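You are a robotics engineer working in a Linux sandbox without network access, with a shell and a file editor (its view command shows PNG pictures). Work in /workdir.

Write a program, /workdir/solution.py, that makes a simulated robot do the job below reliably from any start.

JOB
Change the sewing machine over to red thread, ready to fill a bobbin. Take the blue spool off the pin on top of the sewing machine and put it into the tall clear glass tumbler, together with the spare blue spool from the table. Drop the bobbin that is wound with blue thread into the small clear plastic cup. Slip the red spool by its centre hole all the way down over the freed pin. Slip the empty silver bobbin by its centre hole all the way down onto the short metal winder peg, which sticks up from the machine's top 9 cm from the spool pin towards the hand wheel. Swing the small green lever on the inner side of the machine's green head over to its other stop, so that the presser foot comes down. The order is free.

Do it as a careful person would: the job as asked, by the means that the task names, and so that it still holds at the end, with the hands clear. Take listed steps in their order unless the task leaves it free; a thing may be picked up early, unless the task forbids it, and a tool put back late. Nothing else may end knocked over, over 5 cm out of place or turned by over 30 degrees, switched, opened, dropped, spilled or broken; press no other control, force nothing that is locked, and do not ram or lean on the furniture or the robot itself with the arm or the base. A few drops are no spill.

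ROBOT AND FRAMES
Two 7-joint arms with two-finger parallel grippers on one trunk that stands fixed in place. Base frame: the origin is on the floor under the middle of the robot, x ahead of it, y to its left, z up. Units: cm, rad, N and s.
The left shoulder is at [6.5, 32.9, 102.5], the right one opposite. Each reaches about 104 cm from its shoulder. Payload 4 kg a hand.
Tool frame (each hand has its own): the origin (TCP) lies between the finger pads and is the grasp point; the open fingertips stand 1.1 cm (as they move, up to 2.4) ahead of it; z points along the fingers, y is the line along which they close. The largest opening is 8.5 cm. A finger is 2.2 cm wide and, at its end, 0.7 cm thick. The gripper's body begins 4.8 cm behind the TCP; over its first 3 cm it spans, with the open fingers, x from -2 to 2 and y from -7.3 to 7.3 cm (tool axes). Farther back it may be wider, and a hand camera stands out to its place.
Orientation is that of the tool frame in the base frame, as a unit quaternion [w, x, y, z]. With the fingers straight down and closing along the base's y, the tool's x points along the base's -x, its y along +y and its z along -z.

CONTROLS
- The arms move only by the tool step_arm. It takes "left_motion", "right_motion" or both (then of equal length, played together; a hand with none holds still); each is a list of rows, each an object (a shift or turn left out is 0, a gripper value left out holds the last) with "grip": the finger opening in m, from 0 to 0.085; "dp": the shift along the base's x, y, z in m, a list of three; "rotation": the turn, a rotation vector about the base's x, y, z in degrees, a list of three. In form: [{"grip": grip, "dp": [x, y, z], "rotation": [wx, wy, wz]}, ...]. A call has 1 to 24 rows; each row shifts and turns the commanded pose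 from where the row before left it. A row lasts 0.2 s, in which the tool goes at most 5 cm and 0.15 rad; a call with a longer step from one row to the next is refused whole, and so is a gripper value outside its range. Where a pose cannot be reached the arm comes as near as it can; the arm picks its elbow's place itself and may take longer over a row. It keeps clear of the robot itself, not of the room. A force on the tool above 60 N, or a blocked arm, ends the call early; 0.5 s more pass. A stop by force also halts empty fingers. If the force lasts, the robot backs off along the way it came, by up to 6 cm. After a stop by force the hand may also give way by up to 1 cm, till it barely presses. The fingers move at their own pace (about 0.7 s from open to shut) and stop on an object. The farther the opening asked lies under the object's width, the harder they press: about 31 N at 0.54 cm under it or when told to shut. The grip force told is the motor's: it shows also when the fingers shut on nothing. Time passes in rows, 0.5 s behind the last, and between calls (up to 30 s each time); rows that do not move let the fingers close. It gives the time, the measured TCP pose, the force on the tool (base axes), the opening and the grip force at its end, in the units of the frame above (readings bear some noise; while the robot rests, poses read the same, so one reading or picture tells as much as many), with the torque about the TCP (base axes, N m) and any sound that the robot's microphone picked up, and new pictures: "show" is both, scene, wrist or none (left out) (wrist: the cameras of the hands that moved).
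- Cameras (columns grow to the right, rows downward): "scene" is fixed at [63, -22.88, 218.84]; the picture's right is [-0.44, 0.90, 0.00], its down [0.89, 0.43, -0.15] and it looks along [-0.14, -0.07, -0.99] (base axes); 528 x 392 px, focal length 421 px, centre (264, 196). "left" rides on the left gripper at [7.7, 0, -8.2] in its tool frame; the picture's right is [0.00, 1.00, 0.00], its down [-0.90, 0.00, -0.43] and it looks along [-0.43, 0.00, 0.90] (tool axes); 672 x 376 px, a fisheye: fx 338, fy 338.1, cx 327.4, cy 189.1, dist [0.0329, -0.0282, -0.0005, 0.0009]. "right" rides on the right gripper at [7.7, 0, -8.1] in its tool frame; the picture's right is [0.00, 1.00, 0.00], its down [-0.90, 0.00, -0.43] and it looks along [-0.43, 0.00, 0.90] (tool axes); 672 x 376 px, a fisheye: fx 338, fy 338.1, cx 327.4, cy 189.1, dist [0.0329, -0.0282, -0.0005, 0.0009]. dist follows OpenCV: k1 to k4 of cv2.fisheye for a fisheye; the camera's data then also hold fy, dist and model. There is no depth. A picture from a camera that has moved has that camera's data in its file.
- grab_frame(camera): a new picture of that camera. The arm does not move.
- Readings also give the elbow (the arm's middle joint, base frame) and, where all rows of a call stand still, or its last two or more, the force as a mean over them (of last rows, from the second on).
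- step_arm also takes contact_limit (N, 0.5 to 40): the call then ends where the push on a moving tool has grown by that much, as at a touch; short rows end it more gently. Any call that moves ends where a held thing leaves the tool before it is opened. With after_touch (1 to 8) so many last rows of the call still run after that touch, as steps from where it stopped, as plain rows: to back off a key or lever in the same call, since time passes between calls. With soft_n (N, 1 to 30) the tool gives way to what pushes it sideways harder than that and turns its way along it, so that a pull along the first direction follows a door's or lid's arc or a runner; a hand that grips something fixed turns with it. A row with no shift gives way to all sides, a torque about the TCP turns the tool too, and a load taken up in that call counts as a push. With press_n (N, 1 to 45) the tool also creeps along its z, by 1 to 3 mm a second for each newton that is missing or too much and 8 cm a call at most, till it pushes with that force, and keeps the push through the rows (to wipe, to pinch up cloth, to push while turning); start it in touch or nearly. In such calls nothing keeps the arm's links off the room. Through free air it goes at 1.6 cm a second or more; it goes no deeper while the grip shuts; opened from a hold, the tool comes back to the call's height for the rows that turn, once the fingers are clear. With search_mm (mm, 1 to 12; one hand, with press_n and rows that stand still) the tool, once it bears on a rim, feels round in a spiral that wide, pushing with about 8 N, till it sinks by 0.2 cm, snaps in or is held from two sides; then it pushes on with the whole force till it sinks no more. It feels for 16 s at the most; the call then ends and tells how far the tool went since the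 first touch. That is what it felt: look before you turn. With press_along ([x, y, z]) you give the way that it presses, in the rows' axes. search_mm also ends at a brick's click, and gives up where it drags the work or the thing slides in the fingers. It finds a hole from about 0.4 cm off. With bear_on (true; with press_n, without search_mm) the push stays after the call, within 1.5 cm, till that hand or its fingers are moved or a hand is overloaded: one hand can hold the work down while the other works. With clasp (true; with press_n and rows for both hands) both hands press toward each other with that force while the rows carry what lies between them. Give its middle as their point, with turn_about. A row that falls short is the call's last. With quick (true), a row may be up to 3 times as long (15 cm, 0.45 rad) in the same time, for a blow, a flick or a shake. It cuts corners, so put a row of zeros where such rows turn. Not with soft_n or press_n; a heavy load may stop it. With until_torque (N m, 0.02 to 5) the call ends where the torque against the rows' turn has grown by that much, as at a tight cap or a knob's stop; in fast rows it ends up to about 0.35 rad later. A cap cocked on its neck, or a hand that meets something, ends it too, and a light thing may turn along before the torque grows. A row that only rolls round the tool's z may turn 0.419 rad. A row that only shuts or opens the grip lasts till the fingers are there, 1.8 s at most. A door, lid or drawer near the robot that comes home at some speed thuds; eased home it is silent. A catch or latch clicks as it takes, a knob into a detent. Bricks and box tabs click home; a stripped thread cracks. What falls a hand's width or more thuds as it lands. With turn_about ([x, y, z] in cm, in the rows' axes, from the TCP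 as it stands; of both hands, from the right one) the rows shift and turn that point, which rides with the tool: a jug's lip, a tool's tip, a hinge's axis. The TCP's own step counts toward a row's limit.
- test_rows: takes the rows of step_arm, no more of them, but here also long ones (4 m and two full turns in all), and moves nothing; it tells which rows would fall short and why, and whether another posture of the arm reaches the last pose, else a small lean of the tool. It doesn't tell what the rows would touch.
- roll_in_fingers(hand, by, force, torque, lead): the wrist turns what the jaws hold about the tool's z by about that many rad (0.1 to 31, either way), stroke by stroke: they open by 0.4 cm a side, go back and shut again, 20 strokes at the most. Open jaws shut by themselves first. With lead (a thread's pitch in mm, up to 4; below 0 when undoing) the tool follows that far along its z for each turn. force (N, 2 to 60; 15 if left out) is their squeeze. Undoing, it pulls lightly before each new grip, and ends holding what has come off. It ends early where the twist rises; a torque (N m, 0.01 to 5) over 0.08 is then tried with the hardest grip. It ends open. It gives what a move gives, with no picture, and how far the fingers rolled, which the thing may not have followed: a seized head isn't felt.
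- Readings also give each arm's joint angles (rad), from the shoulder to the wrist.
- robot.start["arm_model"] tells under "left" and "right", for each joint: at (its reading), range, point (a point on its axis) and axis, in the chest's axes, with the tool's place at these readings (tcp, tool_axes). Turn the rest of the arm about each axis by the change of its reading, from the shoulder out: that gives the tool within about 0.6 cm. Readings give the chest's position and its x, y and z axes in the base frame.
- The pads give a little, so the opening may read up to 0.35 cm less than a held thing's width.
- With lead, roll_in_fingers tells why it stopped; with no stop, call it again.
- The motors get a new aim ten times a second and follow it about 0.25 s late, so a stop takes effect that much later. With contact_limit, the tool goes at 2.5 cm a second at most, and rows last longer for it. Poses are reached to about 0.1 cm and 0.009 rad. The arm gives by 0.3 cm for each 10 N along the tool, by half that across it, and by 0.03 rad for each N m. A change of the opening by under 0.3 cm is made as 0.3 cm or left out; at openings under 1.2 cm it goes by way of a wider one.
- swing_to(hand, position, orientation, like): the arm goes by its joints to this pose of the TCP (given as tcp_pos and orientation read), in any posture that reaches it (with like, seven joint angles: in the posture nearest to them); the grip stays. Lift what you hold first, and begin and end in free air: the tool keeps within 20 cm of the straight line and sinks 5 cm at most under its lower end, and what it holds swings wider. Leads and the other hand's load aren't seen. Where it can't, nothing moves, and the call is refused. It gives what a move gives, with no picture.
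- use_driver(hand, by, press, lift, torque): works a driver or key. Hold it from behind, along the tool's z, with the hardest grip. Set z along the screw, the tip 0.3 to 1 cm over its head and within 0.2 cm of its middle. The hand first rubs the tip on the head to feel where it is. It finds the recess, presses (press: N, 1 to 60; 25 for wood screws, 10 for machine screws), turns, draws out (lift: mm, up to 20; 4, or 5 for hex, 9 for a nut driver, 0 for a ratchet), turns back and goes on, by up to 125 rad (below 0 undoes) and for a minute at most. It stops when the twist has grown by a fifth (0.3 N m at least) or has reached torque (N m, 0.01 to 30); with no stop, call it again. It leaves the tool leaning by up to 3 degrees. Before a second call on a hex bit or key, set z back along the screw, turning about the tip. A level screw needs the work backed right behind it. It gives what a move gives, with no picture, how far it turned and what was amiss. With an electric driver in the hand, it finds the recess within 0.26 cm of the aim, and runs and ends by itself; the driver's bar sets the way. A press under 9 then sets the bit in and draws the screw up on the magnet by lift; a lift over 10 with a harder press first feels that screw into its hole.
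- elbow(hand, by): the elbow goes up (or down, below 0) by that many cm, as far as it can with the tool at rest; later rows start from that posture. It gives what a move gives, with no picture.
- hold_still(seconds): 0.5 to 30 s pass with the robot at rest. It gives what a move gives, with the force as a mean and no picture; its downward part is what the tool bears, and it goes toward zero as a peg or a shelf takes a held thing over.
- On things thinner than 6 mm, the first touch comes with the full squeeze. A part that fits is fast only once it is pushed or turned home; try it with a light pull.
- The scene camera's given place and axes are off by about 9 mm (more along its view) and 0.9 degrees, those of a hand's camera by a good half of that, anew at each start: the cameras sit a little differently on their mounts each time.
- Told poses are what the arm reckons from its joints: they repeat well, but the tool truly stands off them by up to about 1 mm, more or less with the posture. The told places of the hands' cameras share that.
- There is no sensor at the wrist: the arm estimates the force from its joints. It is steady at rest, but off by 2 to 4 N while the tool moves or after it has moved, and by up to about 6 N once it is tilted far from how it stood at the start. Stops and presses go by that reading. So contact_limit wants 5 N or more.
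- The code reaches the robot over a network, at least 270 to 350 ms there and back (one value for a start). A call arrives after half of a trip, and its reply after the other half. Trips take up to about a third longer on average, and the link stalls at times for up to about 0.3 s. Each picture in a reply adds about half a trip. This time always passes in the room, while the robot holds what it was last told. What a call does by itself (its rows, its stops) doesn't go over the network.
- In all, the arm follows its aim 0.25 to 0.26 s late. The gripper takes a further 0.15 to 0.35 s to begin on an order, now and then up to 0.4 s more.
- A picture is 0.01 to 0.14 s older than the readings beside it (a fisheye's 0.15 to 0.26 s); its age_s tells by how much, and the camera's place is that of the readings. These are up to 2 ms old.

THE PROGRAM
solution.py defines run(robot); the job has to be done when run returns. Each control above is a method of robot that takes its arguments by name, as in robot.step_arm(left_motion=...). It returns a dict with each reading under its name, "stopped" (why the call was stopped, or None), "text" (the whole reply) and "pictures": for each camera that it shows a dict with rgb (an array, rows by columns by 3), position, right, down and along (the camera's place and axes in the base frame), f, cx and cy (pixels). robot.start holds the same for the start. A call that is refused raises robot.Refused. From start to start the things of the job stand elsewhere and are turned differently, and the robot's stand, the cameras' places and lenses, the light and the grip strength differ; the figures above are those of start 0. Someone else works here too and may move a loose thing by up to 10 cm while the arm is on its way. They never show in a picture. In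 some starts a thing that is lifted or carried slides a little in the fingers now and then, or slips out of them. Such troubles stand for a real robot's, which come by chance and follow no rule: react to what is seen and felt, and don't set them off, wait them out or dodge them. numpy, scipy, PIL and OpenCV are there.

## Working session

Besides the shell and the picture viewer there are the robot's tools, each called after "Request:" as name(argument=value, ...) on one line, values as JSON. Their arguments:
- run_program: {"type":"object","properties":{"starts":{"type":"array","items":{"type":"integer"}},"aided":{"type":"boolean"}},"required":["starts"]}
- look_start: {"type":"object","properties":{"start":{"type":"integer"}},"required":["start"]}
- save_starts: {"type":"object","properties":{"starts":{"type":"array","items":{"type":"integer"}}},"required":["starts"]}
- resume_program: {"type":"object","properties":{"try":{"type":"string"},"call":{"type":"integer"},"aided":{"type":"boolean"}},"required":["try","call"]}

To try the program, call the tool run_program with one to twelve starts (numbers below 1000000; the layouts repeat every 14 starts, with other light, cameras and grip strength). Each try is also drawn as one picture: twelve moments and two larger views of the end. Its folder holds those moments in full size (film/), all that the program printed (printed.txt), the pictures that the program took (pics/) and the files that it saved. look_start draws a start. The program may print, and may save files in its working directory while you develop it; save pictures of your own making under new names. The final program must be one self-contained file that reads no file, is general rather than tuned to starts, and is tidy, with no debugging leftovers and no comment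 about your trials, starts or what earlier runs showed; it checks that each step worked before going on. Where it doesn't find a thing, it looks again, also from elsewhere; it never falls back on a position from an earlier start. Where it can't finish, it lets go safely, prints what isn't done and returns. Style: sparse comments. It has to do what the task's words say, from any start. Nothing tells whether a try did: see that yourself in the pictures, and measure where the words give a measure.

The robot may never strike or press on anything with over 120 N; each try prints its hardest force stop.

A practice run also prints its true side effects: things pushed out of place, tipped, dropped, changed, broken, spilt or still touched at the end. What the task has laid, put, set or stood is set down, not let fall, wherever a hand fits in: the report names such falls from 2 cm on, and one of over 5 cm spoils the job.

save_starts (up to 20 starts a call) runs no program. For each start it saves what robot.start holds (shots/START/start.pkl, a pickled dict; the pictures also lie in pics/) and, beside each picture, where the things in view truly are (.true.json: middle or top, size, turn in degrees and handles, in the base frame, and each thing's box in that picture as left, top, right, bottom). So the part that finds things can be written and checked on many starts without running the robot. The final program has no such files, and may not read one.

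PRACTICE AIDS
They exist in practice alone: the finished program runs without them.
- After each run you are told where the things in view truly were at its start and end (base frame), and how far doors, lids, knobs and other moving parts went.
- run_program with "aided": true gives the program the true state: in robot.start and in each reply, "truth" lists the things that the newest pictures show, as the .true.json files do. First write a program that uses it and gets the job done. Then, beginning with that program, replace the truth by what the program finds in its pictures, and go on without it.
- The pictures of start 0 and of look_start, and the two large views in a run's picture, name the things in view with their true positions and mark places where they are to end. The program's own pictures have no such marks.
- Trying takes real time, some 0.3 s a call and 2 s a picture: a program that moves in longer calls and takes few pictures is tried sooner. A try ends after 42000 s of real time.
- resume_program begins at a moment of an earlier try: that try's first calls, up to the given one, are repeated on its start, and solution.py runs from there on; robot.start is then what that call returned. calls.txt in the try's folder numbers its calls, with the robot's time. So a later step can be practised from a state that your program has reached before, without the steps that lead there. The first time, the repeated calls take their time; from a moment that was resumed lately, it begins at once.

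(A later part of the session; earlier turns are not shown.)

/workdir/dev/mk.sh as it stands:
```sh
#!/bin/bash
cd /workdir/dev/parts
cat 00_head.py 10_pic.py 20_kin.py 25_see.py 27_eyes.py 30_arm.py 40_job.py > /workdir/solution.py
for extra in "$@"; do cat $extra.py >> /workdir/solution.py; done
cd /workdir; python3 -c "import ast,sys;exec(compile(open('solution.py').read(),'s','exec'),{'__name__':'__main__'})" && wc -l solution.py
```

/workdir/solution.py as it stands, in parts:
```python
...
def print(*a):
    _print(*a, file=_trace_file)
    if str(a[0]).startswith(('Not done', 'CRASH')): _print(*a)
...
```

```bash
cd /workdir/dev; cat parts/25_see.py
```

```text
# ---------------------------------------------------------------- finding things

def ramp(values, low, high):
    return np.clip((values - low) / (high - low), 0, 1)


def level_grid(xs, ys, z):
    return np.stack([*np.meshgrid(xs, ys), np.full((len(ys), len(xs)), z)], -1)


def find_machine(picture, redness):
    """How well a cream top and a green tray on wood fit under this colour cast, and their rough place."""
    xs, ys, near = np.arange(-60, 160.0), np.arange(-160, 160.0), np.arange(-48, 49.0)
    white = np.log(np.percentile(picture.rgb[..., 1], 97) + 6)
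    patches = [(109, [(-15, 22, -3, 7)]), (87, [(8, 34, 11, 19), (24, 34, -7, 11)]),
               (TABLE_Z, [(-24, 39, 20, 30), (-24, 7, 12, 20), (35, 39, -10, 20), (-20, 34, -15, -8)])]
    maps = []
    for k, (z, _) in enumerate(patches):
        grid = level_grid(xs, ys, z)
        red, green, _ = np.moveaxis(picture.colours(grid) - [redness, 0, 0], -1, 0)
        pale = ramp(green, white - 0.6, white - 0.3) * ramp(red - green, -0.1, -0.04)
        likeness = (pale, ramp(green - red, 0.04, 0.12), ramp(red - green, 0.08, 0.18))[k]
        maps.append(np.where(picture.frames(grid), np.maximum(likeness, 0.4 * pale), 0.3).astype(np.float32))
    best = (0, None, None)
    for yaw in rad(np.arange(0, 360, 3)):
        local = level_grid(near, near, 0) @ turn(yaw * UP)
        score = 1
        for likeness, (_, boxes) in zip(maps, patches):
            inside = (box_gap(local, [(*box, -1, 1) for box in boxes]) == 0).astype(np.float32)
            score = score * cv2.filter2D(likeness, -1, inside / inside.sum())
        row, column = np.unravel_index(score.argmax(), score.shape)
        if score.max() > best[0]:
            best = (score.max(), np.array([xs[column], ys[row], 0]), yaw)
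    return best


def first_hits(eye, rays, boxes):
    """Which of the boxes each ray meets first, or -1."""
    lengths = (np.reshape(boxes, (-1, 3, 2, 1)) - eye[:, None, None]) / rays.T[:, None]
    enter, leave = lengths.min(2).max(1), lengths.max(2).min(1)
    return np.where((enter < leave).any(0), np.where(enter < leave, enter, np.inf).argmin(0), -1)


def fit_machine(picture, origin, yaw, arm_points):
    """The place nearby at which table, wall, tray and body split the picture into the most even colours."""
    boxes = [TABLE_BOX, WALL_BOX, *(MACHINE_BOXES[name] for name in ('tray', 'head', 'bed', 'column', 'arm'))]
    points = origin + level_grid(np.arange(-45, 75, 1.1), np.arange(-55, 45, 1.1), TRAY_EDGE) @ turn(-yaw * UP)
    points += np.random.default_rng(0).uniform(-0.5, 0.5, points.shape)
    past_arms = segment_gap(arm_points.reshape(-1, 1, 1, 3), picture.position, points).min(0) > 9
    points = points[picture.frames(points) & past_arms]
    rays, colours = points - picture.position, tints(picture, points)

    def unevenness(place):
        axes = turn(place[2] * UP)
        parts = np.minimum(first_hits((picture.position - place * [1, 1, 0]) @ axes, rays @ axes, boxes), 4)
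        groups = (colours[parts == part] for part in np.unique(parts))
        return sum(np.minimum(np.linalg.norm(group - np.median(group, 0), axis=1), 0.25).sum() for group in groups)
    best = np.r_[origin[:2], yaw]
    for step in 9 * 0.82 ** np.arange(16):
        best = min(best + step * np.array(list(product((0, -1, 1), repeat=3))) * [1, 1, 0.03], key=unevenness)
    return best * [1, 1, 0], best[2]


def tray_hues(picture, world):
    """The colours, relative to their green, of points on the tray that are in view."""
    grid = level_grid(np.arange(11, 32, 2.0), np.arange(-3, 17, 3.0), TRAY_EDGE).reshape(-1, 3)
    points = world.to_base(grid[(grid[:, 0] > 26) | (grid[:, 1] > 13)] + 0.5 * UP)
    return [colour - colour[1] for point, colour, shown in zip(points, picture.colours(points), picture.shows(points))
            if shown and not world.hides(point, picture.position)]


def colour_cast(hues):
    """By how much a camera's colours are off; the redder half of the samples may have missed the tray."""
    if len(hues) < 8:
        return np.zeros(3)
    greener = sorted(hues, key=lambda hue: hue[0])[:len(hues) // 2]
    return np.clip(np.median(greener, 0) - TRAY_HUE, -0.15, 0.15)


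def spokes_of(thing, eye):
    """The thing's axis turned toward the eye, and directions round it, starting toward the eye."""
    view = eye - thing.centre
    axis = thing.axis if view @ thing.axis > 0 else -thing.axis
    facing = unit(np.cross(axis, np.cross(view, axis) + 1e-4))
    angles = np.linspace(0, 2 * np.pi, 48, endpoint=False)[:, None]
    return axis, np.cos(angles) * facing + np.sin(angles) * np.cross(axis, facing)


def past_top(thing, axis, points, eye):
    """Which points the eye sees beside the thing's near end."""
    end = thing.centre + axis * (thing.kind.height / 2 - thing.kind.flange)
    share = ((end - points) @ axis) / ((eye - points) @ axis)
    crossing = points + share[:, None] * (eye - points)
    return (share > 1) | (np.linalg.norm(crossing - end, axis=1) > thing.kind.radius + 0.12)


def outline(thing, eye):
    """Points on the edges that the eye sees of the thing, the edges' directions there, and weights."""
    kind = thing.kind
    axis, spokes = spokes_of(thing, eye)
    round_it, end = np.cross(axis, spokes), axis * kind.height / 2
    near, far, lip = thing.centre + end, thing.centre - end, kind.flange * axis
    facing = spokes @ (eye - thing.centre) > kind.radius
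    ring = near + (kind.rim or kind.radius) * spokes - facing[:, None] * lip
    if not kind.hole:
        return ring, round_it, np.ones(len(spokes))
    open_end = unit(eye - near) @ axis > 0.3
    parts = [(ring, round_it, facing | open_end),
             (near + kind.hole * spokes, round_it, np.full(len(spokes), 0.7 * open_end))]
    lower = [(far + kind.radius * spokes, round_it, 0.6 * facing),
             (far + lip + kind.core * spokes, round_it, 0.6 * facing)]
    grazing = kind.core / max(spokes[0] @ (eye - thing.centre), kind.core)
    for sign in (-1, 1):
        side = grazing * spokes[0] + sign * np.sqrt(1 - grazing ** 2) * round_it[0]
        line = np.linspace(far + 2 * lip, near - 2 * lip, int(3 * kind.height)) + kind.core * side
        lower.append((line, np.tile(axis, (len(line), 1)), np.full(len(line), 0.6 * (grazing < 1))))
    parts += [(points, along, weights * past_top(thing, axis, points, eye)) for points, along, weights in lower]
    return tuple(np.concatenate(column) for column in zip(*parts))


def settle(picture, thing, freedoms, inertia=0.01):
    """Fits the thing's outline to the picture, and tells from 0 to 1 how well it fits.

    Each row of freedoms is a shift and a turn by which the thing may be off either way.
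    """
    freedoms = np.array(freedoms, float)
    grid = np.stack(np.meshgrid(*[np.linspace(-1, 1, 9)] * len(freedoms)), -1).reshape(-1, len(freedoms))
    thing, moved, fit = replace(thing), np.zeros(len(freedoms)), 0.0
    for scale in (1, 0.4, 0.15, 0.05, 0.02):
        points, along, weights = outline(thing, picture.position)
        keep = (weights > 0) & picture.shows(points)
        if weights[keep].sum() < 0.12 * weights.sum():
            return thing, 0.0
        points, along, weights = points[keep], along[keep], weights[keep] / weights[keep].sum()
        pixels = picture.project(points)
        across = unit(picture.project(points + 0.01 * along) - pixels) @ [[0, 1], [-1, 0]]
        nudges = freedoms[:, None, :3] + np.cross(freedoms[:, None, 3:], points - thing.centre)
        effect = np.sum((picture.project(points + 0.01 * nudges) - pixels) * across, -1) * 100 * scale
        blur = max(0.8, np.abs(effect).max() / 7)
        span = np.ceil(np.abs(effect).sum(0).max() + 4 * blur)
        profile = picture.sample(pixels[:, None] + np.arange(-span, span + 0.1, 0.25)[:, None] * across[:, None])
        if thing.kind.rim:
            blur = max(blur, 0.1 * picture.focal[0] / picture.distance(thing.top))
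            bend = ndimage.gaussian_filter1d(profile.mean(-1), 4 * blur, order=2) * (4 * blur) ** 2
            contrast = 3 * np.maximum(-thing.kind.rim_shade * bend, 0)
        else:
            slope = ndimage.gaussian_filter1d(profile, 4 * blur, 1, order=1) * 4 * blur
            contrast = np.linalg.norm(2 * slope - slope.mean(-1, keepdims=True), axis=-1)
        match = contrast / (contrast + 2 + 0.08 * profile.mean((1, 2))[:, None])
        at = 4 * (grid @ effect + span)
        rows, left = np.arange(len(points)), at.astype(int)
        fits = (match[rows, left] + (at - left) * np.diff(match)[rows, left]) @ weights
        best = np.argmax(fits - inertia * np.sum((moved + scale * grid) ** 2, 1))
        step, moved, fit = scale * grid[best] @ freedoms, moved + scale * grid[best], fits[best]
        thing.centre, thing.axis = thing.centre + step[:3], turn(step[3:]) @ thing.axis
    return thing, float(fit)


def sliding(distance):
    return distance * np.eye(6)[:2]


def settle_lying(picture, kind, place):
    """Fits a reel that lies on its side near a place, whichever way it points."""
    freedoms = [*sliding(0.5 * kind.radius), np.r_[0, 0, 0, 0.25 * UP]]
    fitted = [settle(picture, Thing(kind, place, heading(a)), freedoms) for a in AZIMUTHS[:12]]
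    return max(fitted, key=lambda pair: pair[1])


def ring_places(picture, world, radius, z, area):
    """Likely middles of level circles within an area of the machine frame, best first."""
    grid = world.to_base(level_grid(np.arange(*area[:2], 0.1), np.arange(*area[2:], 0.1), z))
    down, right = np.gradient(cv2.GaussianBlur(picture.colours(grid), (0, 0), 0.8), axis=(0, 1))
    slope = right + 1j * down
    usable = picture.frames(grid) & (picture.distance(grid) < min(52, 2.8 * (picture.position[2] - z)))
    grain = usable * (slope ** 2).sum(-1) / ((np.abs(slope) ** 2).sum(-1) + 0.025 ** 2)
    near = 0.1 * np.arange(-int(10 * radius) - 4, int(10 * radius) + 5)
    offsets = near + 1j * near[:, None]
    ring = np.exp(-0.5 * ((np.abs(offsets) - radius) / 0.12) ** 2)
    kernel = ring * np.exp(2j * np.angle(offsets)) / ring.sum()
    score = sum(cv2.filter2D(part(grain), -1, part(kernel)) for part in (np.real, np.imag))
    peaks = (score == ndimage.maximum_filter(score, 15)) & (score > 0.3)
    return grid[peaks][np.argsort(-score[peaks])]


def area_round(world, point, reach):
    x, y, _ = world.to_machine(point)
    return x - reach, x + reach, y - reach, y + reach


def end_colour(picture, thing):
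    axis, spokes = spokes_of(thing, picture.position)
    near = thing.centre + axis * thing.kind.height / 2
    return np.median(picture.colours(near + 0.68 * thing.kind.radius * spokes), 0)


def is_there(picture, thing, fit):
    """Whether the fitted outline is a real thing; a standing reel has to show a pale end with a hole in it."""
    kind = thing.kind
    axis, spokes = spokes_of(thing, picture.position)
    near = thing.centre + axis * kind.height / 2
    if fit < thing.least_fit or picture.shows(near + kind.radius * spokes).mean() < 0.55:
        return False
    if not thing.upright:
        return picture.shows(outline(thing, picture.position)[0]).mean() > 0.7
    if not kind.hole:
        return True
    face = end_colour(picture, thing)
    hole = np.percentile(picture.colours(near + 0.5 * kind.hole * spokes), 30, axis=0)
    return abs(face[0] - face[1]) < 0.16 and face[2] - face[0] < 0.15 and (face - hole).max() > 0.25


def fit_in_place(picture, thing):
    return settle(picture, thing, sliding(0.25))[1]


def is_gone(picture, thing):
    """Whether enough of the thing's place is in view to tell that it is not there."""
    return picture.shows(outline(thing, picture.position)[0]).mean() > 0.18 and 0 < fit_in_place(picture, thing) < 0.35


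def tints(picture, points):
    """Colours in which shadows count little."""
    colours = picture.colours(points)
    return colours - 0.75 * colours.mean(-1, keepdims=True)


def is_alone(picture, thing):
    """Whether the ground all round the thing is of one colour."""
    ring = thing.centre + 2.2 * thing.kind.radius * np.array([heading(a) for a in AZIMUTHS])
    shown, ground = picture.shows(ring), tints(picture, ring)
    if shown.mean() < 0.6:
        return False
    return np.percentile(np.linalg.norm(ground[shown] - np.median(ground[shown], 0), axis=1), 90) < 0.11


def kind_by_thread(picture, thing):
    """Which spool or bobbin it is, or None where its thread is not in plain view."""
    kind, eye = thing.kind, picture.position
    if not kind.hole:
        return kind
    axis, spokes = spokes_of(thing, eye)
    lengths = np.linspace(-1, 1, 9)[:, None, None] * (kind.height / 2 - kind.flange - 0.15)
    side = (thing.centre + lengths * axis + 0.87 * kind.radius * spokes[np.arange(-5, 6)]).reshape(-1, 3)
    side = side[past_top(thing, axis, side, eye) & picture.shows(side)]
    is_spool = kind.height == RED_SPOOL.height
    end_on = unit(eye - thing.centre) @ axis > (0.96 if is_spool else 0.87)
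    if end_on or len(side) < 15 or picture.distance(thing.centre) > 47:
        return None
    red, green, blue = np.median(picture.colours(side), 0)
    if is_spool:
        return BLUE_SPOOL if blue - red > 0.15 else RED_SPOOL if red - green > 0.55 else None
    if not thing.upright:
        bare = blue - red < -0.15 and is_alone(picture, thing)
        return BLUE_BOBBIN if blue - red > 0.15 else EMPTY_BOBBIN if bare else None
    face = end_colour(picture, thing)
    bluer = blue - red - (face[2] - face[0])
    return BLUE_BOBBIN if bluer > 0.27 else EMPTY_BOBBIN if bluer < 0.1 else None


def standing(picture, world, kind, level, area, margin=0.08):
    """Things of this shape that stand on a level and fit with a margin to spare, best first."""
    found = []
    for top in ring_places(picture, world, kind.rim or kind.radius, level + kind.height, area)[:8]:
        thing, fit = settle(picture, standing_on(kind, top - kind.height * UP), sliding(0.3))
        if is_there(picture, thing, fit - margin):
            found.append((fit, thing))
    return [thing for _, thing in sorted(found, key=lambda pair: -pair[0])]


def odd_places(picture, world, radius, z, area):
    """Places in plain view on a level that stand out from their surroundings, best first."""
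    grid = world.to_base(level_grid(np.arange(*area[:2], 0.2), np.arange(*area[2:], 0.2), z))
    middle = cv2.GaussianBlur(tints(picture, grid), (0, 0), 3.5 * radius)
    round_it = [np.roll(middle, np.rint(13 * radius * heading(a)[:2]).astype(int), (0, 1)) for a in AZIMUTHS[::3]]
    score = np.min(np.linalg.norm(round_it - middle, axis=-1), 0) * picture.frames(grid) * (picture.distance(grid) < 42)
    peaks = (score == ndimage.maximum_filter(score, 15)) & (score > 0.05)
    places = grid[peaks][np.argsort(-score[peaks])]
    return [place for place in places[picture.shows(places)] if not world.hides(place, picture.position)]


def lying(picture, world, kind, level, area):
    """Reels of this shape that lie on their side on a level, best first."""
    found = []
    for place in odd_places(picture, world, kind.radius, level + 0.87 * kind.radius, area)[:7]:
        thing, fit = settle_lying(picture, kind, place)
        if fit > 0.58 and is_there(picture, thing, fit) and kind_by_thread(picture, thing):
            found.append((fit, thing))
    return [thing for _, thing in sorted(found, key=lambda pair: -pair[0])]


def share_of(picture, points, channel, least):
    """The share of the points at which green (1) or blue (2) outweighs red."""
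    colours = picture.colours(points)
    return np.mean(picture.shows(points) & (colours[:, channel] - colours[:, 0] > least))


def floor_of(vessel, height):
    """Points that fill the vessel's inside at a height."""
    grid = level_grid(*[np.linspace(-0.62, 0.62, 41) * vessel.kind.radius] * 2, 0).reshape(-1, 3)
    return vessel.foot + height * UP + grid[np.linalg.norm(grid, axis=1) < 0.62 * vessel.kind.radius]


def holds_bobbin(picture, cup):
    """Whether a bobbin's hole or thread shows dark against the cup's pale floor."""
    points = floor_of(cup, 1.2)
    red = picture.colours(points)[:, 0]
    return np.mean(picture.shows(points) & (red < np.median(red) - 0.6)) > 0.004


def find_pin_and_winder(picture, world):
    """The spool on the pin and the winder, which is told from other marks by the green slider beside it."""
    for spool in standing(picture, world, BLUE_SPOOL, PIN_FOOT[2], (-11, 11, -11, 11), margin=0):
        for top in ring_places(picture, world, WINDER.radius, PEG_FOOT[2], area_round(world, spool.centre, 11))[:12]:
            guess = World()
            guess.align(spool.centre, top)
            slider = guess.to_base(SLIDER_TOP + 0.3 * np.array([heading(a) for a in AZIMUTHS]))
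            fits = np.linalg.norm(guess.to_base(PEG_FOOT) - top) < 0.7 and np.cos(guess.yaw - world.yaw) > 0.7
            if fits and share_of(picture, slider, 1, 0.06) > 0.6:
                return spool, standing_on(WINDER, top - WINDER.height * UP)
    return None


def heading_error(picture, world):
    """How far the machine is turned from its believed heading, by the tray's front edge; 0 if that is not in view."""
    xs, ys = np.arange(16, 33.0), TRAY_FRONT + np.arange(-2, 2, 0.05)
    from_front = world.to_machine(picture.position)[1] > TRAY_FRONT
    grid = world.to_base(level_grid(xs, ys, TRAY_UNDERSIDE if from_front else TRAY_EDGE))
    green = picture.colours(grid) @ [-1, 1, 0]
    usable = picture.shows(grid[[0, -1]]).all(0) & (picture.distance(grid[0]) < 45)
    usable &= green[:8].mean(0) - green[-8:].mean(0) > 0.2
    errors = (ys[ndimage.gaussian_filter1d(green, 3, 0, order=1).argmin(0)] - TRAY_FRONT) / xs
    error = np.median(errors[usable]) if usable.any() else 0.0
    return error if np.sum(usable & (np.abs(errors - error) < 0.005)) >= 8 else 0.0


def lever_is_down(picture, world):
    """Whether the lever's outer part shows green against the bed where it lies at its lower stop."""
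    lever = turn([LEVER_DOWN, 0, 0]) @ [0, LEVER_LENGTH, 0]
    points = LEVER_PIVOT + np.linspace(0.68, 0.84, 9)[:, None] * lever
    bed, *lines = (picture.colours(world.to_base(points + [x, 0, 0])) @ [-1, 1, 0] for x in (-1.7, -0.35, 0, 0.35))
    return any(np.mean(line > np.median(bed) + 0.08) > 0.7 for line in lines)
```

```bash
cd /workdir/dev; ./mk.sh; awk 'length>120' ../solution.py; grep -n "truth\|pickle\|open(\|imwrite\|TODO\|debug" ../solution.py; cp ../solution.py sol_059.py; rm -rf parts_059; cp -r parts parts_059; python3 - <<'E'
import ast,re
s=open('/workdir/solution.py').read(); t=ast.parse(s)
names=set()
for n in ast.walk(t):
    if isinstance(n,(ast.FunctionDef,ast.ClassDef)): names.add(n.name)
    if isinstance(n,(ast.Import,ast.ImportFrom)): names|={a.asname or a.name for a in n.names}
for n in t.body:
    if isinstance(n,ast.Assign):
        names|={x.id for tt in n.targets for x in ast.walk(tt) if isinstance(x,ast.Name)}
print([n for n in names if len(re.findall(r'\b'+n+r'\b',s))<2])
# unused locals
for f in ast.walk(t):
    if isinstance(f,ast.FunctionDef):
        st={x.id for x in ast.walk(f) if isinstance(x,ast.Name) and isinstance(x.ctx,ast.Store)}|{a.arg for a in f.args.args}
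        ld={x.id for x in ast.walk(f) if isinstance(x,ast.Name) and isinstance(x.ctx,ast.Load)}
        u=st-ld-{'_','self'}
        if u: print(f.name,u)
E
```

```text
1997 solution.py
['run']
```

Request:
run_program(starts=[2005])

```text
start 2005: the program ran to its end; ended at 399 s after 238 calls; force stops 0; side effects: none; picture: runs/059_start2005/film.png
truly, at the start (base frame, cm): thread spool middle [27.0, -87.0, 111.5], turned 90.0 degrees; tumbler middle [39.8, -59.8, 84.6], turned -176.0 degrees; thread spool middle [56.9, -56.0, 82.5], turned -73.0 degrees; bobbin middle [63.3, -66.1, 80.6], turned 96.0 degrees; dosing cup middle [65.4, -59.0, 82.6], turned 169.0 degrees; thread spool middle [19.8, -51.7, 82.5], turned 80.0 degrees; spool pin top [27.0, -87.0, 109.1], turned 180.0 degrees; bobbin middle [36.2, -52.8, 80.6], turned -55.0 degrees; bobbin winder top [18.5, -85.0, 109.4], turned 180.0 degrees; presser foot lever middle [39.7, -79.1, 97.7], turned to 50.0 degrees (shut 0.0, open 50.0); sewing machine speed dial middle [17.5, -76.9, 99.0], turned to 55.0 degrees (shut 0.0, open 110.0); sewing machine hand wheel middle [9.6, -85.0, 102.5], turned to -0.0 degrees (shut 0.0, open 360.0); bobbin winder slider middle [21.8, -82.1, 109.8], slid to 0.0 (shut 0.0, open 2.0); bobbin winder spindle middle [18.5, -85.0, 109.7], turned to 0.0 degrees (shut 0.0, open 360.0); sewing machine power switch middle [14.5, -76.9, 90.5], turned to -0.0 degrees (shut 0.0, open 50.0); thimble middle [5.0, -55.0, 81.0], turned 90.0 degrees
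truly, at the end (base frame, cm): thread spool middle [41.2, -60.5, 83.7], turned 130.0 degrees; tumbler middle [39.8, -59.8, 84.6], turned -176.0 degrees; thread spool middle [38.4, -59.1, 83.7], turned -21.0 degrees; bobbin middle [64.3, -59.1, 81.0], turned 142.0 degrees; dosing cup middle [65.5, -59.0, 82.6], turned 169.0 degrees; thread spool middle [26.9, -87.0, 111.5], turned 5.0 degrees; spool pin top [27.0, -87.0, 109.1], turned -180.0 degrees; bobbin middle [18.5, -85.0, 110.0], turned -60.0 degrees; bobbin winder top [18.5, -85.0, 109.4], turned 180.0 degrees; presser foot lever middle [39.7, -79.2, 96.0], turned to -0.0 degrees (shut 0.0, open 50.0); sewing machine speed dial middle [17.5, -76.9, 99.0], turned to 55.0 degrees (shut 0.0, open 110.0); sewing machine hand wheel middle [9.6, -85.0, 102.5], turned to 0.0 degrees (shut 0.0, open 360.0); bobbin winder slider middle [21.8, -82.1, 109.8], slid to 0.0 (shut 0.0, open 2.0); bobbin winder spindle middle [18.5, -85.0, 109.7], turned to -0.4 degrees (shut 0.0, open 360.0); sewing machine power switch middle [14.5, -76.9, 90.5], turned to -0.0 degrees (shut 0.0, open 50.0); thimble middle [5.0, -55.0, 81.0], turned 90.0 degrees
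truly, parts that move: presser foot lever turns from 0 (shut) to 50 (open) degrees: 50 at the start, -0 to 50 on the way, -0 at the end; sewing machine speed dial turns from 0 (shut) to 110 (open) degrees: 55 at the start, 55 to 55 on the way, 55 at the end; sewing machine hand wheel turns from 0 (shut) to 360 (open) degrees: -0 at the start, -0 to -0 on the way, 0 at the end; bobbin winder slider slides from 0 (shut) to 20 (open) mm: 0 at the start, 0 to 0 on the way, 0 at the end; bobbin winder spindle turns from 0 (shut) to 360 (open) degrees: 0 at the start, -0.5 to 0.3 on the way, -0.4 at the end; sewing machine power switch turns from 0 (shut) to 50 (open) degrees: -0 at the start, -0 to -0 on the way, -0 at the end; sewing machine run button slides from 0 (shut) to 3 (open) mm: -0 at the start, -0 to -0 on the way, -0 at the end; bobbin cover slides from 0 (shut) to 36 (open) mm: 0 at the start, 0 to 0 on the way, 0 at the end
```

Request:
run_program(starts=[2006,2007,2008,2009,2010,2011,2012,2013,2014,2015,2016,2017])

```text
start 2006: the program ran to its end; ended at 1096 s after 501 calls; force stops 0; side effects: none; picture: runs/060_start2006/film.png
truly, at the start (base frame, cm): thread spool middle [47.0, -57.0, 111.5], turned 90.0 degrees; tumbler middle [63.7, -22.8, 84.6], turned 169.0 degrees; thread spool middle [72.0, -24.5, 82.5], turned 80.0 degrees; bobbin middle [83.9, -26.7, 80.6], turned -144.0 degrees; dosing cup middle [88.2, -43.0, 82.6], turned -64.0 degrees; thread spool middle [44.2, -22.6, 82.5], turned -134.0 degrees; spool pin top [47.0, -57.0, 109.1], turned 180.0 degrees; bobbin middle [50.0, -29.4, 80.6], turned 167.0 degrees; bobbin winder top [38.5, -55.0, 109.4], turned 180.0 degrees; presser foot lever middle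 [59.7, -49.1, 97.7], turned to 50.0 degrees (shut 0.0, open 50.0); sewing machine hand wheel middle [29.6, -55.0, 102.5], turned to -0.0 degrees (shut 0.0, open 360.0); sewing machine plug middle [25.0, -83.7, 100.0], turned -180.0 degrees; bobbin winder spindle middle [38.5, -55.0, 109.7], turned to 0.0 degrees (shut 0.0, open 360.0); bobbin winder slider middle [41.8, -52.1, 109.8], slid to 0.0 (shut 0.0, open 2.0); sewing machine speed dial middle [37.5, -46.9, 99.0], turned to 55.0 degrees (shut 0.0, open 110.0); sewing machine cord middle [28.2, -76.4, 84.1]
truly, at the end (base frame, cm): thread spool middle [65.1, -23.6, 83.7], turned 129.0 degrees; tumbler middle [63.7, -22.7, 84.6], turned 167.0 degrees; thread spool middle [62.4, -21.8, 83.7], turned 75.0 degrees; bobbin middle [88.3, -43.2, 81.0], turned 12.0 degrees; dosing cup middle [88.2, -43.0, 82.6], turned -65.0 degrees; thread spool middle [47.0, -57.0, 111.5], turned -19.0 degrees; spool pin top [47.0, -57.0, 109.1], turned -180.0 degrees; bobbin middle [38.5, -55.0, 110.0], turned 121.0 degrees; bobbin winder top [38.5, -55.0, 109.4], turned 179.0 degrees; presser foot lever middle [59.7, -49.2, 96.0], turned to -0.0 degrees (shut 0.0, open 50.0); sewing machine hand wheel middle [29.6, -55.0, 102.5], turned to 0.0 degrees (shut 0.0, open 360.0); sewing machine plug middle [25.0, -83.7, 100.0], turned -180.0 degrees; bobbin winder slider middle [41.8, -52.1, 109.8], slid to 0.0 (shut 0.0, open 2.0); sewing machine speed dial middle [37.5, -46.9, 99.0], turned to 55.0 degrees (shut 0.0, open 110.0); sewing machine cord middle [28.2, -76.4, 84.1]; sewing machine middle [56.0, -50.8, 96.7], turned -180.0 degrees
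truly, parts that move: presser foot lever turns from 0 (shut) to 50 (open) degrees: 50 at the start, -0 to 50 on the way, -0 at the end; sewing machine hand wheel turns from 0 (shut) to 360 (open) degrees: -0 at the start, -0 to -0 on the way, 0 at the end; bobbin winder spindle turns from 0 (shut) to 360 (open) degrees: 0 at the start, -1.8 to 0.1 on the way, -1.4 at the end; bobbin winder slider slides from 0 (shut) to 20 (open) mm: 0 at the start, 0 to 0 on the way, 0 at the end; sewing machine speed dial turns from 0 (shut) to 110 (open) degrees: 55 at the start, 55 to 55 on the way, 55 at the end; sewing machine run button slides from 0 (shut) to 3 (open) mm: -0 at the start, -0 to -0 on the way, -0 at the end; sewing machine power switch turns from 0 (shut) to 50 (open) degrees: -0 at the start, -0 to -0 on the way, -0 at the end; needle drawer slides from 0 (shut) to 336 (open) mm: 0 at the start, 0 to 0 on the way, 0 at the end
Trouble: the red spool left the fingers
Trouble: the red spool is not to be found
Trouble: the red spool is not to be found

start 2007: the program ran to its end; ended at 426 s after 265 calls; force stops 0; side effects: none; picture: runs/060_start2007/film.png
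truly, at the start (base frame, cm): thread spool middle [73.5, -56.6, 111.5], turned 135.0 degrees; tumbler middle [69.7, -11.7, 84.6], turned 48.0 degrees; thread spool middle [72.6, -19.3, 82.5], turned -156.0 degrees; bobbin middle [79.7, -16.2, 80.6], turned -67.0 degrees; dosing cup middle [80.4, -7.4, 82.6], turned -106.0 degrees; thread spool middle [52.8, -36.8, 82.5], turned -9.0 degrees; spool pin top [73.5, -56.6, 109.1], turned -135.0 degrees; bobbin middle [56.9, -28.5, 80.6], turned 72.0 degrees; bobbin winder top [66.1, -61.2, 109.4], turned -135.0 degrees; presser foot lever middle [76.9, -42.0, 97.7], turned to 50.0 degrees (shut 0.0, open 50.0); thimble middle [35.4, -49.5, 81.0], turned 135.0 degrees; sewing machine hand wheel middle [59.8, -67.5, 102.5], turned to -0.0 degrees (shut 0.0, open 360.0); sewing machine speed dial middle [59.6, -56.1, 99.0], turned to 55.0 degrees (shut 0.0, open 110.0); sewing machine power switch middle [57.6, -58.3, 90.5], turned to -0.0 degrees (shut 0.0, open 50.0)
truly, at the end (base frame, cm): thread spool middle [70.6, -12.8, 83.7], turned 115.0 degrees; tumbler middle [69.6, -11.7, 84.6], turned 48.0 degrees; thread spool middle [68.5, -10.5, 83.7], turned -147.0 degrees; bobbin middle [79.7, -8.3, 81.3], turned -25.0 degrees; dosing cup middle [80.4, -7.4, 82.6], turned -106.0 degrees; thread spool middle [73.5, -56.5, 111.5], turned 16.0 degrees; spool pin top [73.5, -56.6, 109.1], turned -135.0 degrees; bobbin middle [66.1, -61.2, 110.0], turned 45.0 degrees; bobbin winder top [66.1, -61.2, 109.4], turned -138.0 degrees; presser foot lever middle [77.0, -42.1, 96.0], turned to -0.0 degrees (shut 0.0, open 50.0); thimble middle [35.4, -49.5, 81.0], turned 135.0 degrees; sewing machine hand wheel middle [59.8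, -67.5, 102.5], turned to 0.0 degrees (shut 0.0, open 360.0); sewing machine speed dial middle [59.6, -56.1, 99.0], turned to 55.0 degrees (shut 0.0, open 110.0); sewing machine power switch middle [57.6, -58.3, 90.5], turned to -0.0 degrees (shut 0.0, open 50.0)
truly, parts that move: presser foot lever turns from 0 (shut) to 50 (open) degrees: 50 at the start, -0 to 50 on the way, -0 at the end; sewing machine hand wheel turns from 0 (shut) to 360 (open) degrees: -0 at the start, -0 to -0 on the way, 0 at the end; sewing machine speed dial turns from 0 (shut) to 110 (open) degrees: 55 at the start, 55 to 55 on the way, 55 at the end; sewing machine power switch turns from 0 (shut) to 50 (open) degrees: -0 at the start, -0 to -0 on the way, -0 at the end; bobbin winder slider slides from 0 (shut) to 20 (open) mm: 0 at the start, 0 to 0 on the way, 0 at the end; bobbin winder spindle turns from 0 (shut) to 360 (open) degrees: 0 at the start, -3.3 to 0 on the way, -3.2 at the end; sewing machine run button slides from 0 (shut) to 3 (open) mm: -0 at the start, -0 to -0 on the way, -0 at the end; bobbin cover slides from 0 (shut) to 36 (open) mm: 0 at the start, 0 to 0 on the way, 0 at the end

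start 2008: the program ran to its end; ended at 478 s after 261 calls; force stops 0; side effects: none; picture: runs/060_start2008/film.png
truly, at the start (base frame, cm): thread spool middle [87.0, 27.0, 111.5], turned 180.0 degrees; tumbler middle [53.0, 40.7, 84.6], turned 85.0 degrees; thread spool middle [62.7, 58.5, 82.5], turned 3.0 degrees; bobbin middle [66.8, 65.1, 80.6], turned 83.0 degrees; dosing cup middle [73.1, 67.9, 82.6], turned -119.0 degrees; thread spool middle [58.6, 26.8, 82.5], turned -163.0 degrees; spool pin top [87.0, 27.0, 109.1], turned -90.0 degrees; bobbin middle [59.1, 33.7, 80.6], turned -144.0 degrees; bobbin winder top [85.0, 18.5, 109.4], turned -90.0 degrees; presser foot lever middle [79.1, 39.7, 97.7], turned to 50.0 degrees (shut 0.0, open 50.0); sewing machine speed dial middle [76.9, 17.5, 99.0], turned to 55.0 degrees (shut 0.0, open 110.0); sewing machine run button middle [78.1, 46.0, 98.5], slid to -0.0 (shut 0.0, open 0.3)
truly, at the end (base frame, cm): thread spool middle [54.3, 41.6, 83.7], turned -141.0 degrees; tumbler middle [53.0, 40.7, 84.6], turned 85.0 degrees; thread spool middle [51.6, 39.9, 83.7], turned -13.0 degrees; bobbin middle [72.8, 68.7, 81.0], turned 97.0 degrees; dosing cup middle [73.1, 67.9, 82.6], turned -119.0 degrees; thread spool middle [87.0, 26.9, 111.5], turned 172.0 degrees; spool pin top [87.0, 27.0, 109.1], turned -90.0 degrees; bobbin middle [85.0, 18.5, 110.0], turned -164.0 degrees; bobbin winder top [85.0, 18.5, 109.4], turned -68.0 degrees; presser foot lever middle [79.2, 39.7, 96.0], turned to -0.0 degrees (shut 0.0, open 50.0); sewing machine speed dial middle [76.9, 17.5, 99.0], turned to 55.0 degrees (shut 0.0, open 110.0); sewing machine run button middle [78.1, 46.0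, 98.5], slid to -0.0 (shut 0.0, open 0.3)
truly, parts that move: presser foot lever turns from 0 (shut) to 50 (open) degrees: 50 at the start, -0 to 50 on the way, -0 at the end; sewing machine speed dial turns from 0 (shut) to 110 (open) degrees: 55 at the start, 55 to 55 on the way, 55 at the end; sewing machine run button slides from 0 (shut) to 3 (open) mm: -0 at the start, -0 to -0 on the way, -0 at the end; bobbin winder slider slides from 0 (shut) to 20 (open) mm: 0 at the start, 0 to 0 on the way, 0 at the end; bobbin winder spindle turns from 0 (shut) to 360 (open) degrees: 0 at the start, -0.1 to 22.5 on the way, 21.8 at the end; sewing machine hand wheel turns from 0 (shut) to 360 (open) degrees: -0 at the start, -0 to -0 on the way, 0 at the end; sewing machine power switch turns from 0 (shut) to 50 (open) degrees: -0 at the start, -0 to -0 on the way, -0 at the end; bobbin cover slides from 0 (shut) to 36 (open) mm: 0 at the start, 0 to 0 on the way, 0 at the end

start 2009: the program ran to its end; ended at 402 s after 239 calls; force stops 0; side effects: none; picture: runs/060_start2009/film.png
truly, at the start (base frame, cm): thread spool middle [46.0, 77.1, 111.5], turned -135.0 degrees; tumbler middle [13.9, 66.4, 84.6], turned 39.0 degrees; thread spool middle [8.3, 75.0, 82.5], turned -147.0 degrees; bobbin middle [4.7, 84.6, 80.6], turned -107.0 degrees; dosing cup middle [-1.8, 75.0, 82.6], turned 14.0 degrees; thread spool middle [24.5, 56.7, 82.5], turned 173.0 degrees; spool pin top [46.0, 77.1, 109.1], turned -45.0 degrees; bobbin middle [16.8, 56.4, 80.6], turned 165.0 degrees; bobbin winder top [50.6, 69.6, 109.4], turned -45.0 degrees; presser foot lever middle [31.4, 80.5, 97.7], turned to 50.0 degrees (shut 0.0, open 50.0);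 sewing machine run button middle [26.3, 84.2, 98.5], slid to -0.0 (shut 0.0, open 0.3); bobbin winder slider middle [46.2, 69.9, 109.8], slid to 0.0 (shut 0.0, open 2.0); sewing machine speed dial middle [45.5, 63.2, 99.0], turned to 55.0 degrees (shut 0.0, open 110.0); bobbin cover middle [26.7, 84.0, 87.6], slid to 0.0 (shut 0.0, open 3.6); sewing machine middle [35.2, 79.0, 96.7], turned -45.0 degrees; bobbin winder spindle middle [50.6, 69.6, 109.7], turned to 0.0 degrees (shut 0.0, open 360.0)
truly, at the end (base frame, cm): thread spool middle [12.4, 66.9, 83.7], turned -28.0 degrees; tumbler middle [14.0, 66.4, 84.6], turned 39.0 degrees; thread spool middle [15.4, 65.9, 83.7], turned -136.0 degrees; dosing cup middle [-1.8, 75.0, 82.6], turned 14.0 degrees; thread spool middle [46.0, 77.1, 111.5], turned 122.0 degrees; spool pin top [46.0, 77.1, 109.1], turned -45.0 degrees; bobbin middle [50.6, 69.7, 110.0], turned 105.0 degrees; bobbin winder top [50.6, 69.7, 109.4], turned -40.0 degrees; presser foot lever middle [31.5, 80.6, 96.0], turned to -0.0 degrees (shut 0.0, open 50.0); sewing machine run button middle [26.3, 84.2, 98.5], slid to -0.0 (shut 0.0, open 0.3); bobbin winder slider middle [46.2, 69.9, 109.8], slid to 0.0 (shut 0.0, open 2.0); sewing machine speed dial middle [45.5, 63.2, 99.0], turned to 55.0 degrees (shut 0.0, open 110.0); bobbin cover middle [26.7, 84.0, 87.6], slid to 0.0 (shut 0.0, open 3.6); sewing machine middle [35.2, 79.0, 96.7], turned -45.0 degrees; bobbin winder spindle middle [50.6, 69.7, 109.7], turned to 4.9 degrees (shut 0.0, open 360.0); presser foot middle [30.3, 87.6, 89.0], slid to -0.0 (shut 0.0, open 1.2)
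truly, parts that move: presser foot lever turns from 0 (shut) to 50 (open) degrees: 50 at the start, -0 to 50 on the way, -0 at the end; sewing machine run button slides from 0 (shut) to 3 (open) mm: -0 at the start, -0 to -0 on the way, -0 at the end; bobbin winder slider slides from 0 (shut) to 20 (open) mm: 0 at the start, 0 to 0 on the way, 0 at the end; sewing machine speed dial turns from 0 (shut) to 110 (open) degrees: 55 at the start, 55 to 55 on the way, 55 at the end; bobbin cover slides from 0 (shut) to 36 (open) mm: 0 at the start, 0 to 0 on the way, 0 at the end; bobbin winder spindle turns from 0 (shut) to 360 (open) degrees: 0 at the start, -1.2 to 4.9 on the way, 4.9 at the end; sewing machine hand wheel turns from 0 (shut) to 360 (open) degrees: -0 at the start, -0 to -0 on the way, 0 at the end; sewing machine power switch turns from 0 (shut) to 50 (open) degrees: -0 at the start, -0 to -0 on the way, -0 at the end

start 2010: the program ran to its end; ended at 408 s after 244 calls; force stops 0; side effects: none; picture: runs/060_start2010/film.png
truly, at the start (base frame, cm): thread spool middle [12.0, -92.0, 111.5], turned 90.0 degrees; tumbler middle [29.2, -58.9, 84.6], turned 178.0 degrees; thread spool middle [40.1, -63.0, 82.5], turned -115.0 degrees; bobbin middle [45.0, -68.3, 80.6], turned -1.0 degrees; dosing cup middle [52.4, -68.5, 82.6], turned 57.0 degrees; thread spool middle [10.5, -64.2, 82.5], turned 152.0 degrees; spool pin top [12.0, -92.0, 109.1], turned 180.0 degrees; bobbin middle [19.2, -62.3, 80.6], turned -15.0 degrees; bobbin winder top [3.5, -90.0, 109.4], turned 180.0 degrees; presser foot lever middle [24.7, -84.1, 97.7], turned to 50.0 degrees (shut 0.0, open 50.0); bobbin winder slider middle [6.8, -87.1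, 109.8], slid to 0.0 (shut 0.0, open 2.0); sewing machine speed dial middle [2.5, -81.9, 99.0], turned to 55.0 degrees (shut 0.0, open 110.0); bobbin winder spindle middle [3.5, -90.0, 109.7], turned to 0.0 degrees (shut 0.0, open 360.0); sewing machine hand wheel middle [-5.4, -90.0, 102.5], turned to -0.0 degrees (shut 0.0, open 360.0); sewing machine power switch middle [-0.5, -81.9, 90.5], turned to -0.0 degrees (shut 0.0, open 50.0); sewing machine middle [21.0, -85.8, 96.7], turned 180.0 degrees
truly, at the end (base frame, cm): thread spool middle [29.2, -60.4, 83.7], turned 80.0 degrees; tumbler middle [29.2, -58.9, 84.6], turned 178.0 degrees; thread spool middle [29.1, -57.3, 83.7], turned -150.0 degrees; bobbin middle [51.8, -69.2, 81.0], turned -73.0 degrees; dosing cup middle [52.4, -68.4, 82.6], turned 57.0 degrees; thread spool middle [12.0, -92.0, 111.5], turned 100.0 degrees; spool pin top [12.0, -92.0, 109.1], turned -180.0 degrees; bobbin middle [3.5, -90.0, 110.0], turned -60.0 degrees; bobbin winder top [3.5, -90.0, 109.4], turned 180.0 degrees; presser foot lever middle [24.7, -84.2, 96.0], turned to -0.0 degrees (shut 0.0, open 50.0); bobbin winder slider middle [6.8, -87.1, 109.8], slid to 0.0 (shut 0.0, open 2.0); sewing machine speed dial middle [2.5, -81.9, 99.0], turned to 55.0 degrees (shut 0.0, open 110.0); bobbin winder spindle middle [3.5, -90.0, 109.7], turned to -0.2 degrees (shut 0.0, open 360.0); sewing machine hand wheel middle [-5.4, -90.0, 102.5], turned to 0.0 degrees (shut 0.0, open 360.0); sewing machine power switch middle [-0.5, -81.9, 90.5], turned to -0.0 degrees (shut 0.0, open 50.0); sewing machine middle [21.0, -85.8, 96.7], turned -180.0 degrees
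truly, parts that move: presser foot lever turns from 0 (shut) to 50 (open) degrees: 50 at the start, -0 to 50 on the way, -0 at the end; bobbin winder slider slides from 0 (shut) to 20 (open) mm: 0 at the start, 0 to 0 on the way, 0 at the end; sewing machine speed dial turns from 0 (shut) to 110 (open) degrees: 55 at the start, 55 to 55 on the way, 55 at the end; bobbin winder spindle turns from 0 (shut) to 360 (open) degrees: 0 at the start, -0.2 to 0 on the way, -0.2 at the end; sewing machine hand wheel turns from 0 (shut) to 360 (open) degrees: -0 at the start, -0 to -0 on the way, 0 at the end; sewing machine power switch turns from 0 (shut) to 50 (open) degrees: -0 at the start, -0 to -0 on the way, -0 at the end; sewing machine run button slides from 0 (shut) to 3 (open) mm: -0 at the start, -0 to -0 on the way, -0 at the end; bobbin cover slides from 0 (shut) to 36 (open) mm: 0 at the start, 0 to 0 on the way, 0 at the end

start 2011: the program ran to its end; ended at 430 s after 254 calls; force stops 0; side effects: none; picture: runs/060_start2011/film.png
truly, at the start (base frame, cm): thread spool middle [57.0, -57.0, 111.5], turned 90.0 degrees; tumbler middle [67.5, -25.2, 84.6], turned 85.0 degrees; thread spool middle [82.1, -20.3, 82.5], turned -95.0 degrees; bobbin middle [91.1, -32.7, 80.6], turned 154.0 degrees; dosing cup middle [93.5, -24.2, 82.6], turned 66.0 degrees; thread spool middle [57.6, -34.5, 82.5], turned -27.0 degrees; spool pin top [57.0, -57.0, 109.1], turned 180.0 degrees; bobbin middle [60.5, -27.0, 80.6], turned 9.0 degrees; bobbin winder top [48.5, -55.0, 109.4], turned 180.0 degrees; presser foot lever middle [69.7, -49.1, 97.7], turned to 50.0 degrees (shut 0.0, open 50.0); sewing machine hand wheel middle [39.6,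 -55.0, 102.5], turned to -0.0 degrees (shut 0.0, open 360.0); bobbin winder spindle middle [48.5, -55.0, 109.7], turned to 0.0 degrees (shut 0.0, open 360.0); sewing machine cord middle [38.2, -76.4, 84.1]; bobbin winder slider middle [51.8, -52.1, 109.8], slid to 0.0 (shut 0.0, open 2.0); sewing machine speed dial middle [47.5, -46.9, 99.0], turned to 55.0 degrees (shut 0.0, open 110.0); sewing machine power switch middle [44.5, -46.9, 90.5], turned to -0.0 degrees (shut 0.0, open 50.0)
truly, at the end (base frame, cm): thread spool middle [69.1, -24.9, 83.7], turned 132.0 degrees; tumbler middle [67.5, -25.2, 84.6], turned 85.0 degrees; thread spool middle [66.1, -25.3, 83.7], turned -115.0 degrees; bobbin middle [93.5, -24.2, 81.0], turned 165.0 degrees; dosing cup middle [93.5, -24.2, 82.6], turned 66.0 degrees; thread spool middle [57.0, -57.1, 111.5], turned -29.0 degrees; spool pin top [57.0, -57.0, 109.1], turned -180.0 degrees; bobbin middle [48.5, -55.0, 110.0], turned -44.0 degrees; bobbin winder top [48.5, -55.0, 109.4], turned 174.0 degrees; presser foot lever middle [69.7, -49.2, 96.0], turned to -0.0 degrees (shut 0.0, open 50.0); sewing machine hand wheel middle [39.6, -55.0, 102.5], turned to 0.0 degrees (shut 0.0, open 360.0); sewing machine plug middle [35.0, -83.7, 100.0], turned -180.0 degrees; sewing machine cord middle [38.2, -76.4, 84.1]; bobbin winder slider middle [51.8, -52.1, 109.8], slid to 0.0 (shut 0.0, open 2.0); sewing machine speed dial middle [47.5, -46.9, 99.0], turned to 55.0 degrees (shut 0.0, open 110.0); sewing machine power switch middle [44.5, -46.9, 90.5], turned to -0.0 degrees (shut 0.0, open 50.0)
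truly, parts that move: presser foot lever turns from 0 (shut) to 50 (open) degrees: 50 at the start, -0 to 50 on the way, -0 at the end; sewing machine hand wheel turns from 0 (shut) to 360 (open) degrees: -0 at the start, -0 to -0 on the way, 0 at the end; bobbin winder spindle turns from 0 (shut) to 360 (open) degrees: 0 at the start, -8.3 to 0.2 on the way, -6.5 at the end; bobbin winder slider slides from 0 (shut) to 20 (open) mm: 0 at the start, 0 to 0 on the way, 0 at the end; sewing machine speed dial turns from 0 (shut) to 110 (open) degrees: 55 at the start, 55 to 55 on the way, 55 at the end; sewing machine power switch turns from 0 (shut) to 50 (open) degrees: -0 at the start, -0 to -0 on the way, -0 at the end; needle drawer slides from 0 (shut) to 336 (open) mm: 0 at the start, 0 to 0 on the way, 0 at the end; sewing machine run button slides from 0 (shut) to 3 (open) mm: -0 at the start, -0 to -0 on the way, -0 at the end

start 2012: the program ran to its end; ended at 506 s after 266 calls; force stops 0; side effects: none; picture: runs/060_start2012/film.png
truly, at the start (base frame, cm): thread spool middle [80.6, -14.1, 111.5], turned 135.0 degrees; tumbler middle [68.7, 15.4, 84.6], turned 153.0 degrees; thread spool middle [76.5, 30.8, 82.5], turned -54.0 degrees; bobbin middle [88.4, 29.4, 80.6], turned -130.0 degrees; dosing cup middle [99.0, 26.2, 82.6], turned 51.0 degrees; thread spool middle [51.5, 3.0, 82.5], turned -108.0 degrees; spool pin top [80.6, -14.1, 109.1], turned -135.0 degrees; bobbin middle [63.6, 5.6, 80.6], turned -4.0 degrees; bobbin winder top [73.2, -18.7, 109.4], turned -135.0 degrees; presser foot lever middle [84.0, 0.4, 97.7], turned to 50.0 degrees (shut 0.0, open 50.0); sewing machine hand wheel middle [66.9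, -25.1, 102.5], turned to -0.0 degrees (shut 0.0, open 360.0); sewing machine speed dial middle [66.7, -13.7, 99.0], turned to 55.0 degrees (shut 0.0, open 110.0); bobbin winder spindle middle [73.2, -18.7, 109.7], turned to 0.0 degrees (shut 0.0, open 360.0); sewing machine power switch middle [64.6, -15.8, 90.5], turned to -0.0 degrees (shut 0.0, open 50.0); bobbin winder slider middle [73.5, -14.4, 109.8], slid to 0.0 (shut 0.0, open 2.0); thimble middle [42.4, -7.1, 81.0], turned 135.0 degrees
truly, at the end (base frame, cm): thread spool middle [69.8, 16.3, 83.7], turned 148.0 degrees; tumbler middle [68.7, 15.4, 84.6], turned 153.0 degrees; thread spool middle [67.4, 14.7, 83.7], turned -65.0 degrees; bobbin middle [99.4, 26.1, 81.0], turned -175.0 degrees; dosing cup middle [99.0, 26.2, 82.6], turned 50.0 degrees; thread spool middle [80.6, -14.2, 111.5], turned -160.0 degrees; spool pin top [80.6, -14.1, 109.1], turned -135.0 degrees; bobbin middle [73.2, -18.7, 110.0], turned -31.0 degrees; bobbin winder top [73.2, -18.7, 109.4], turned -134.0 degrees; presser foot lever middle [84.1, 0.4, 96.0], turned to -0.0 degrees (shut 0.0, open 50.0); sewing machine hand wheel middle [66.9, -25.1, 102.5], turned to 0.0 degrees (shut 0.0, open 360.0); sewing machine speed dial middle [66.7, -13.7, 99.0], turned to 55.0 degrees (shut 0.0, open 110.0); bobbin winder spindle middle [73.2, -18.7, 109.7], turned to 1.1 degrees (shut 0.0, open 360.0); sewing machine power switch middle [64.6, -15.8, 90.5], turned to -0.0 degrees (shut 0.0, open 50.0); bobbin winder slider middle [73.5, -14.4, 109.8], slid to 0.0 (shut 0.0, open 2.0); thimble middle [42.4, -7.1, 81.0], turned 135.0 degrees
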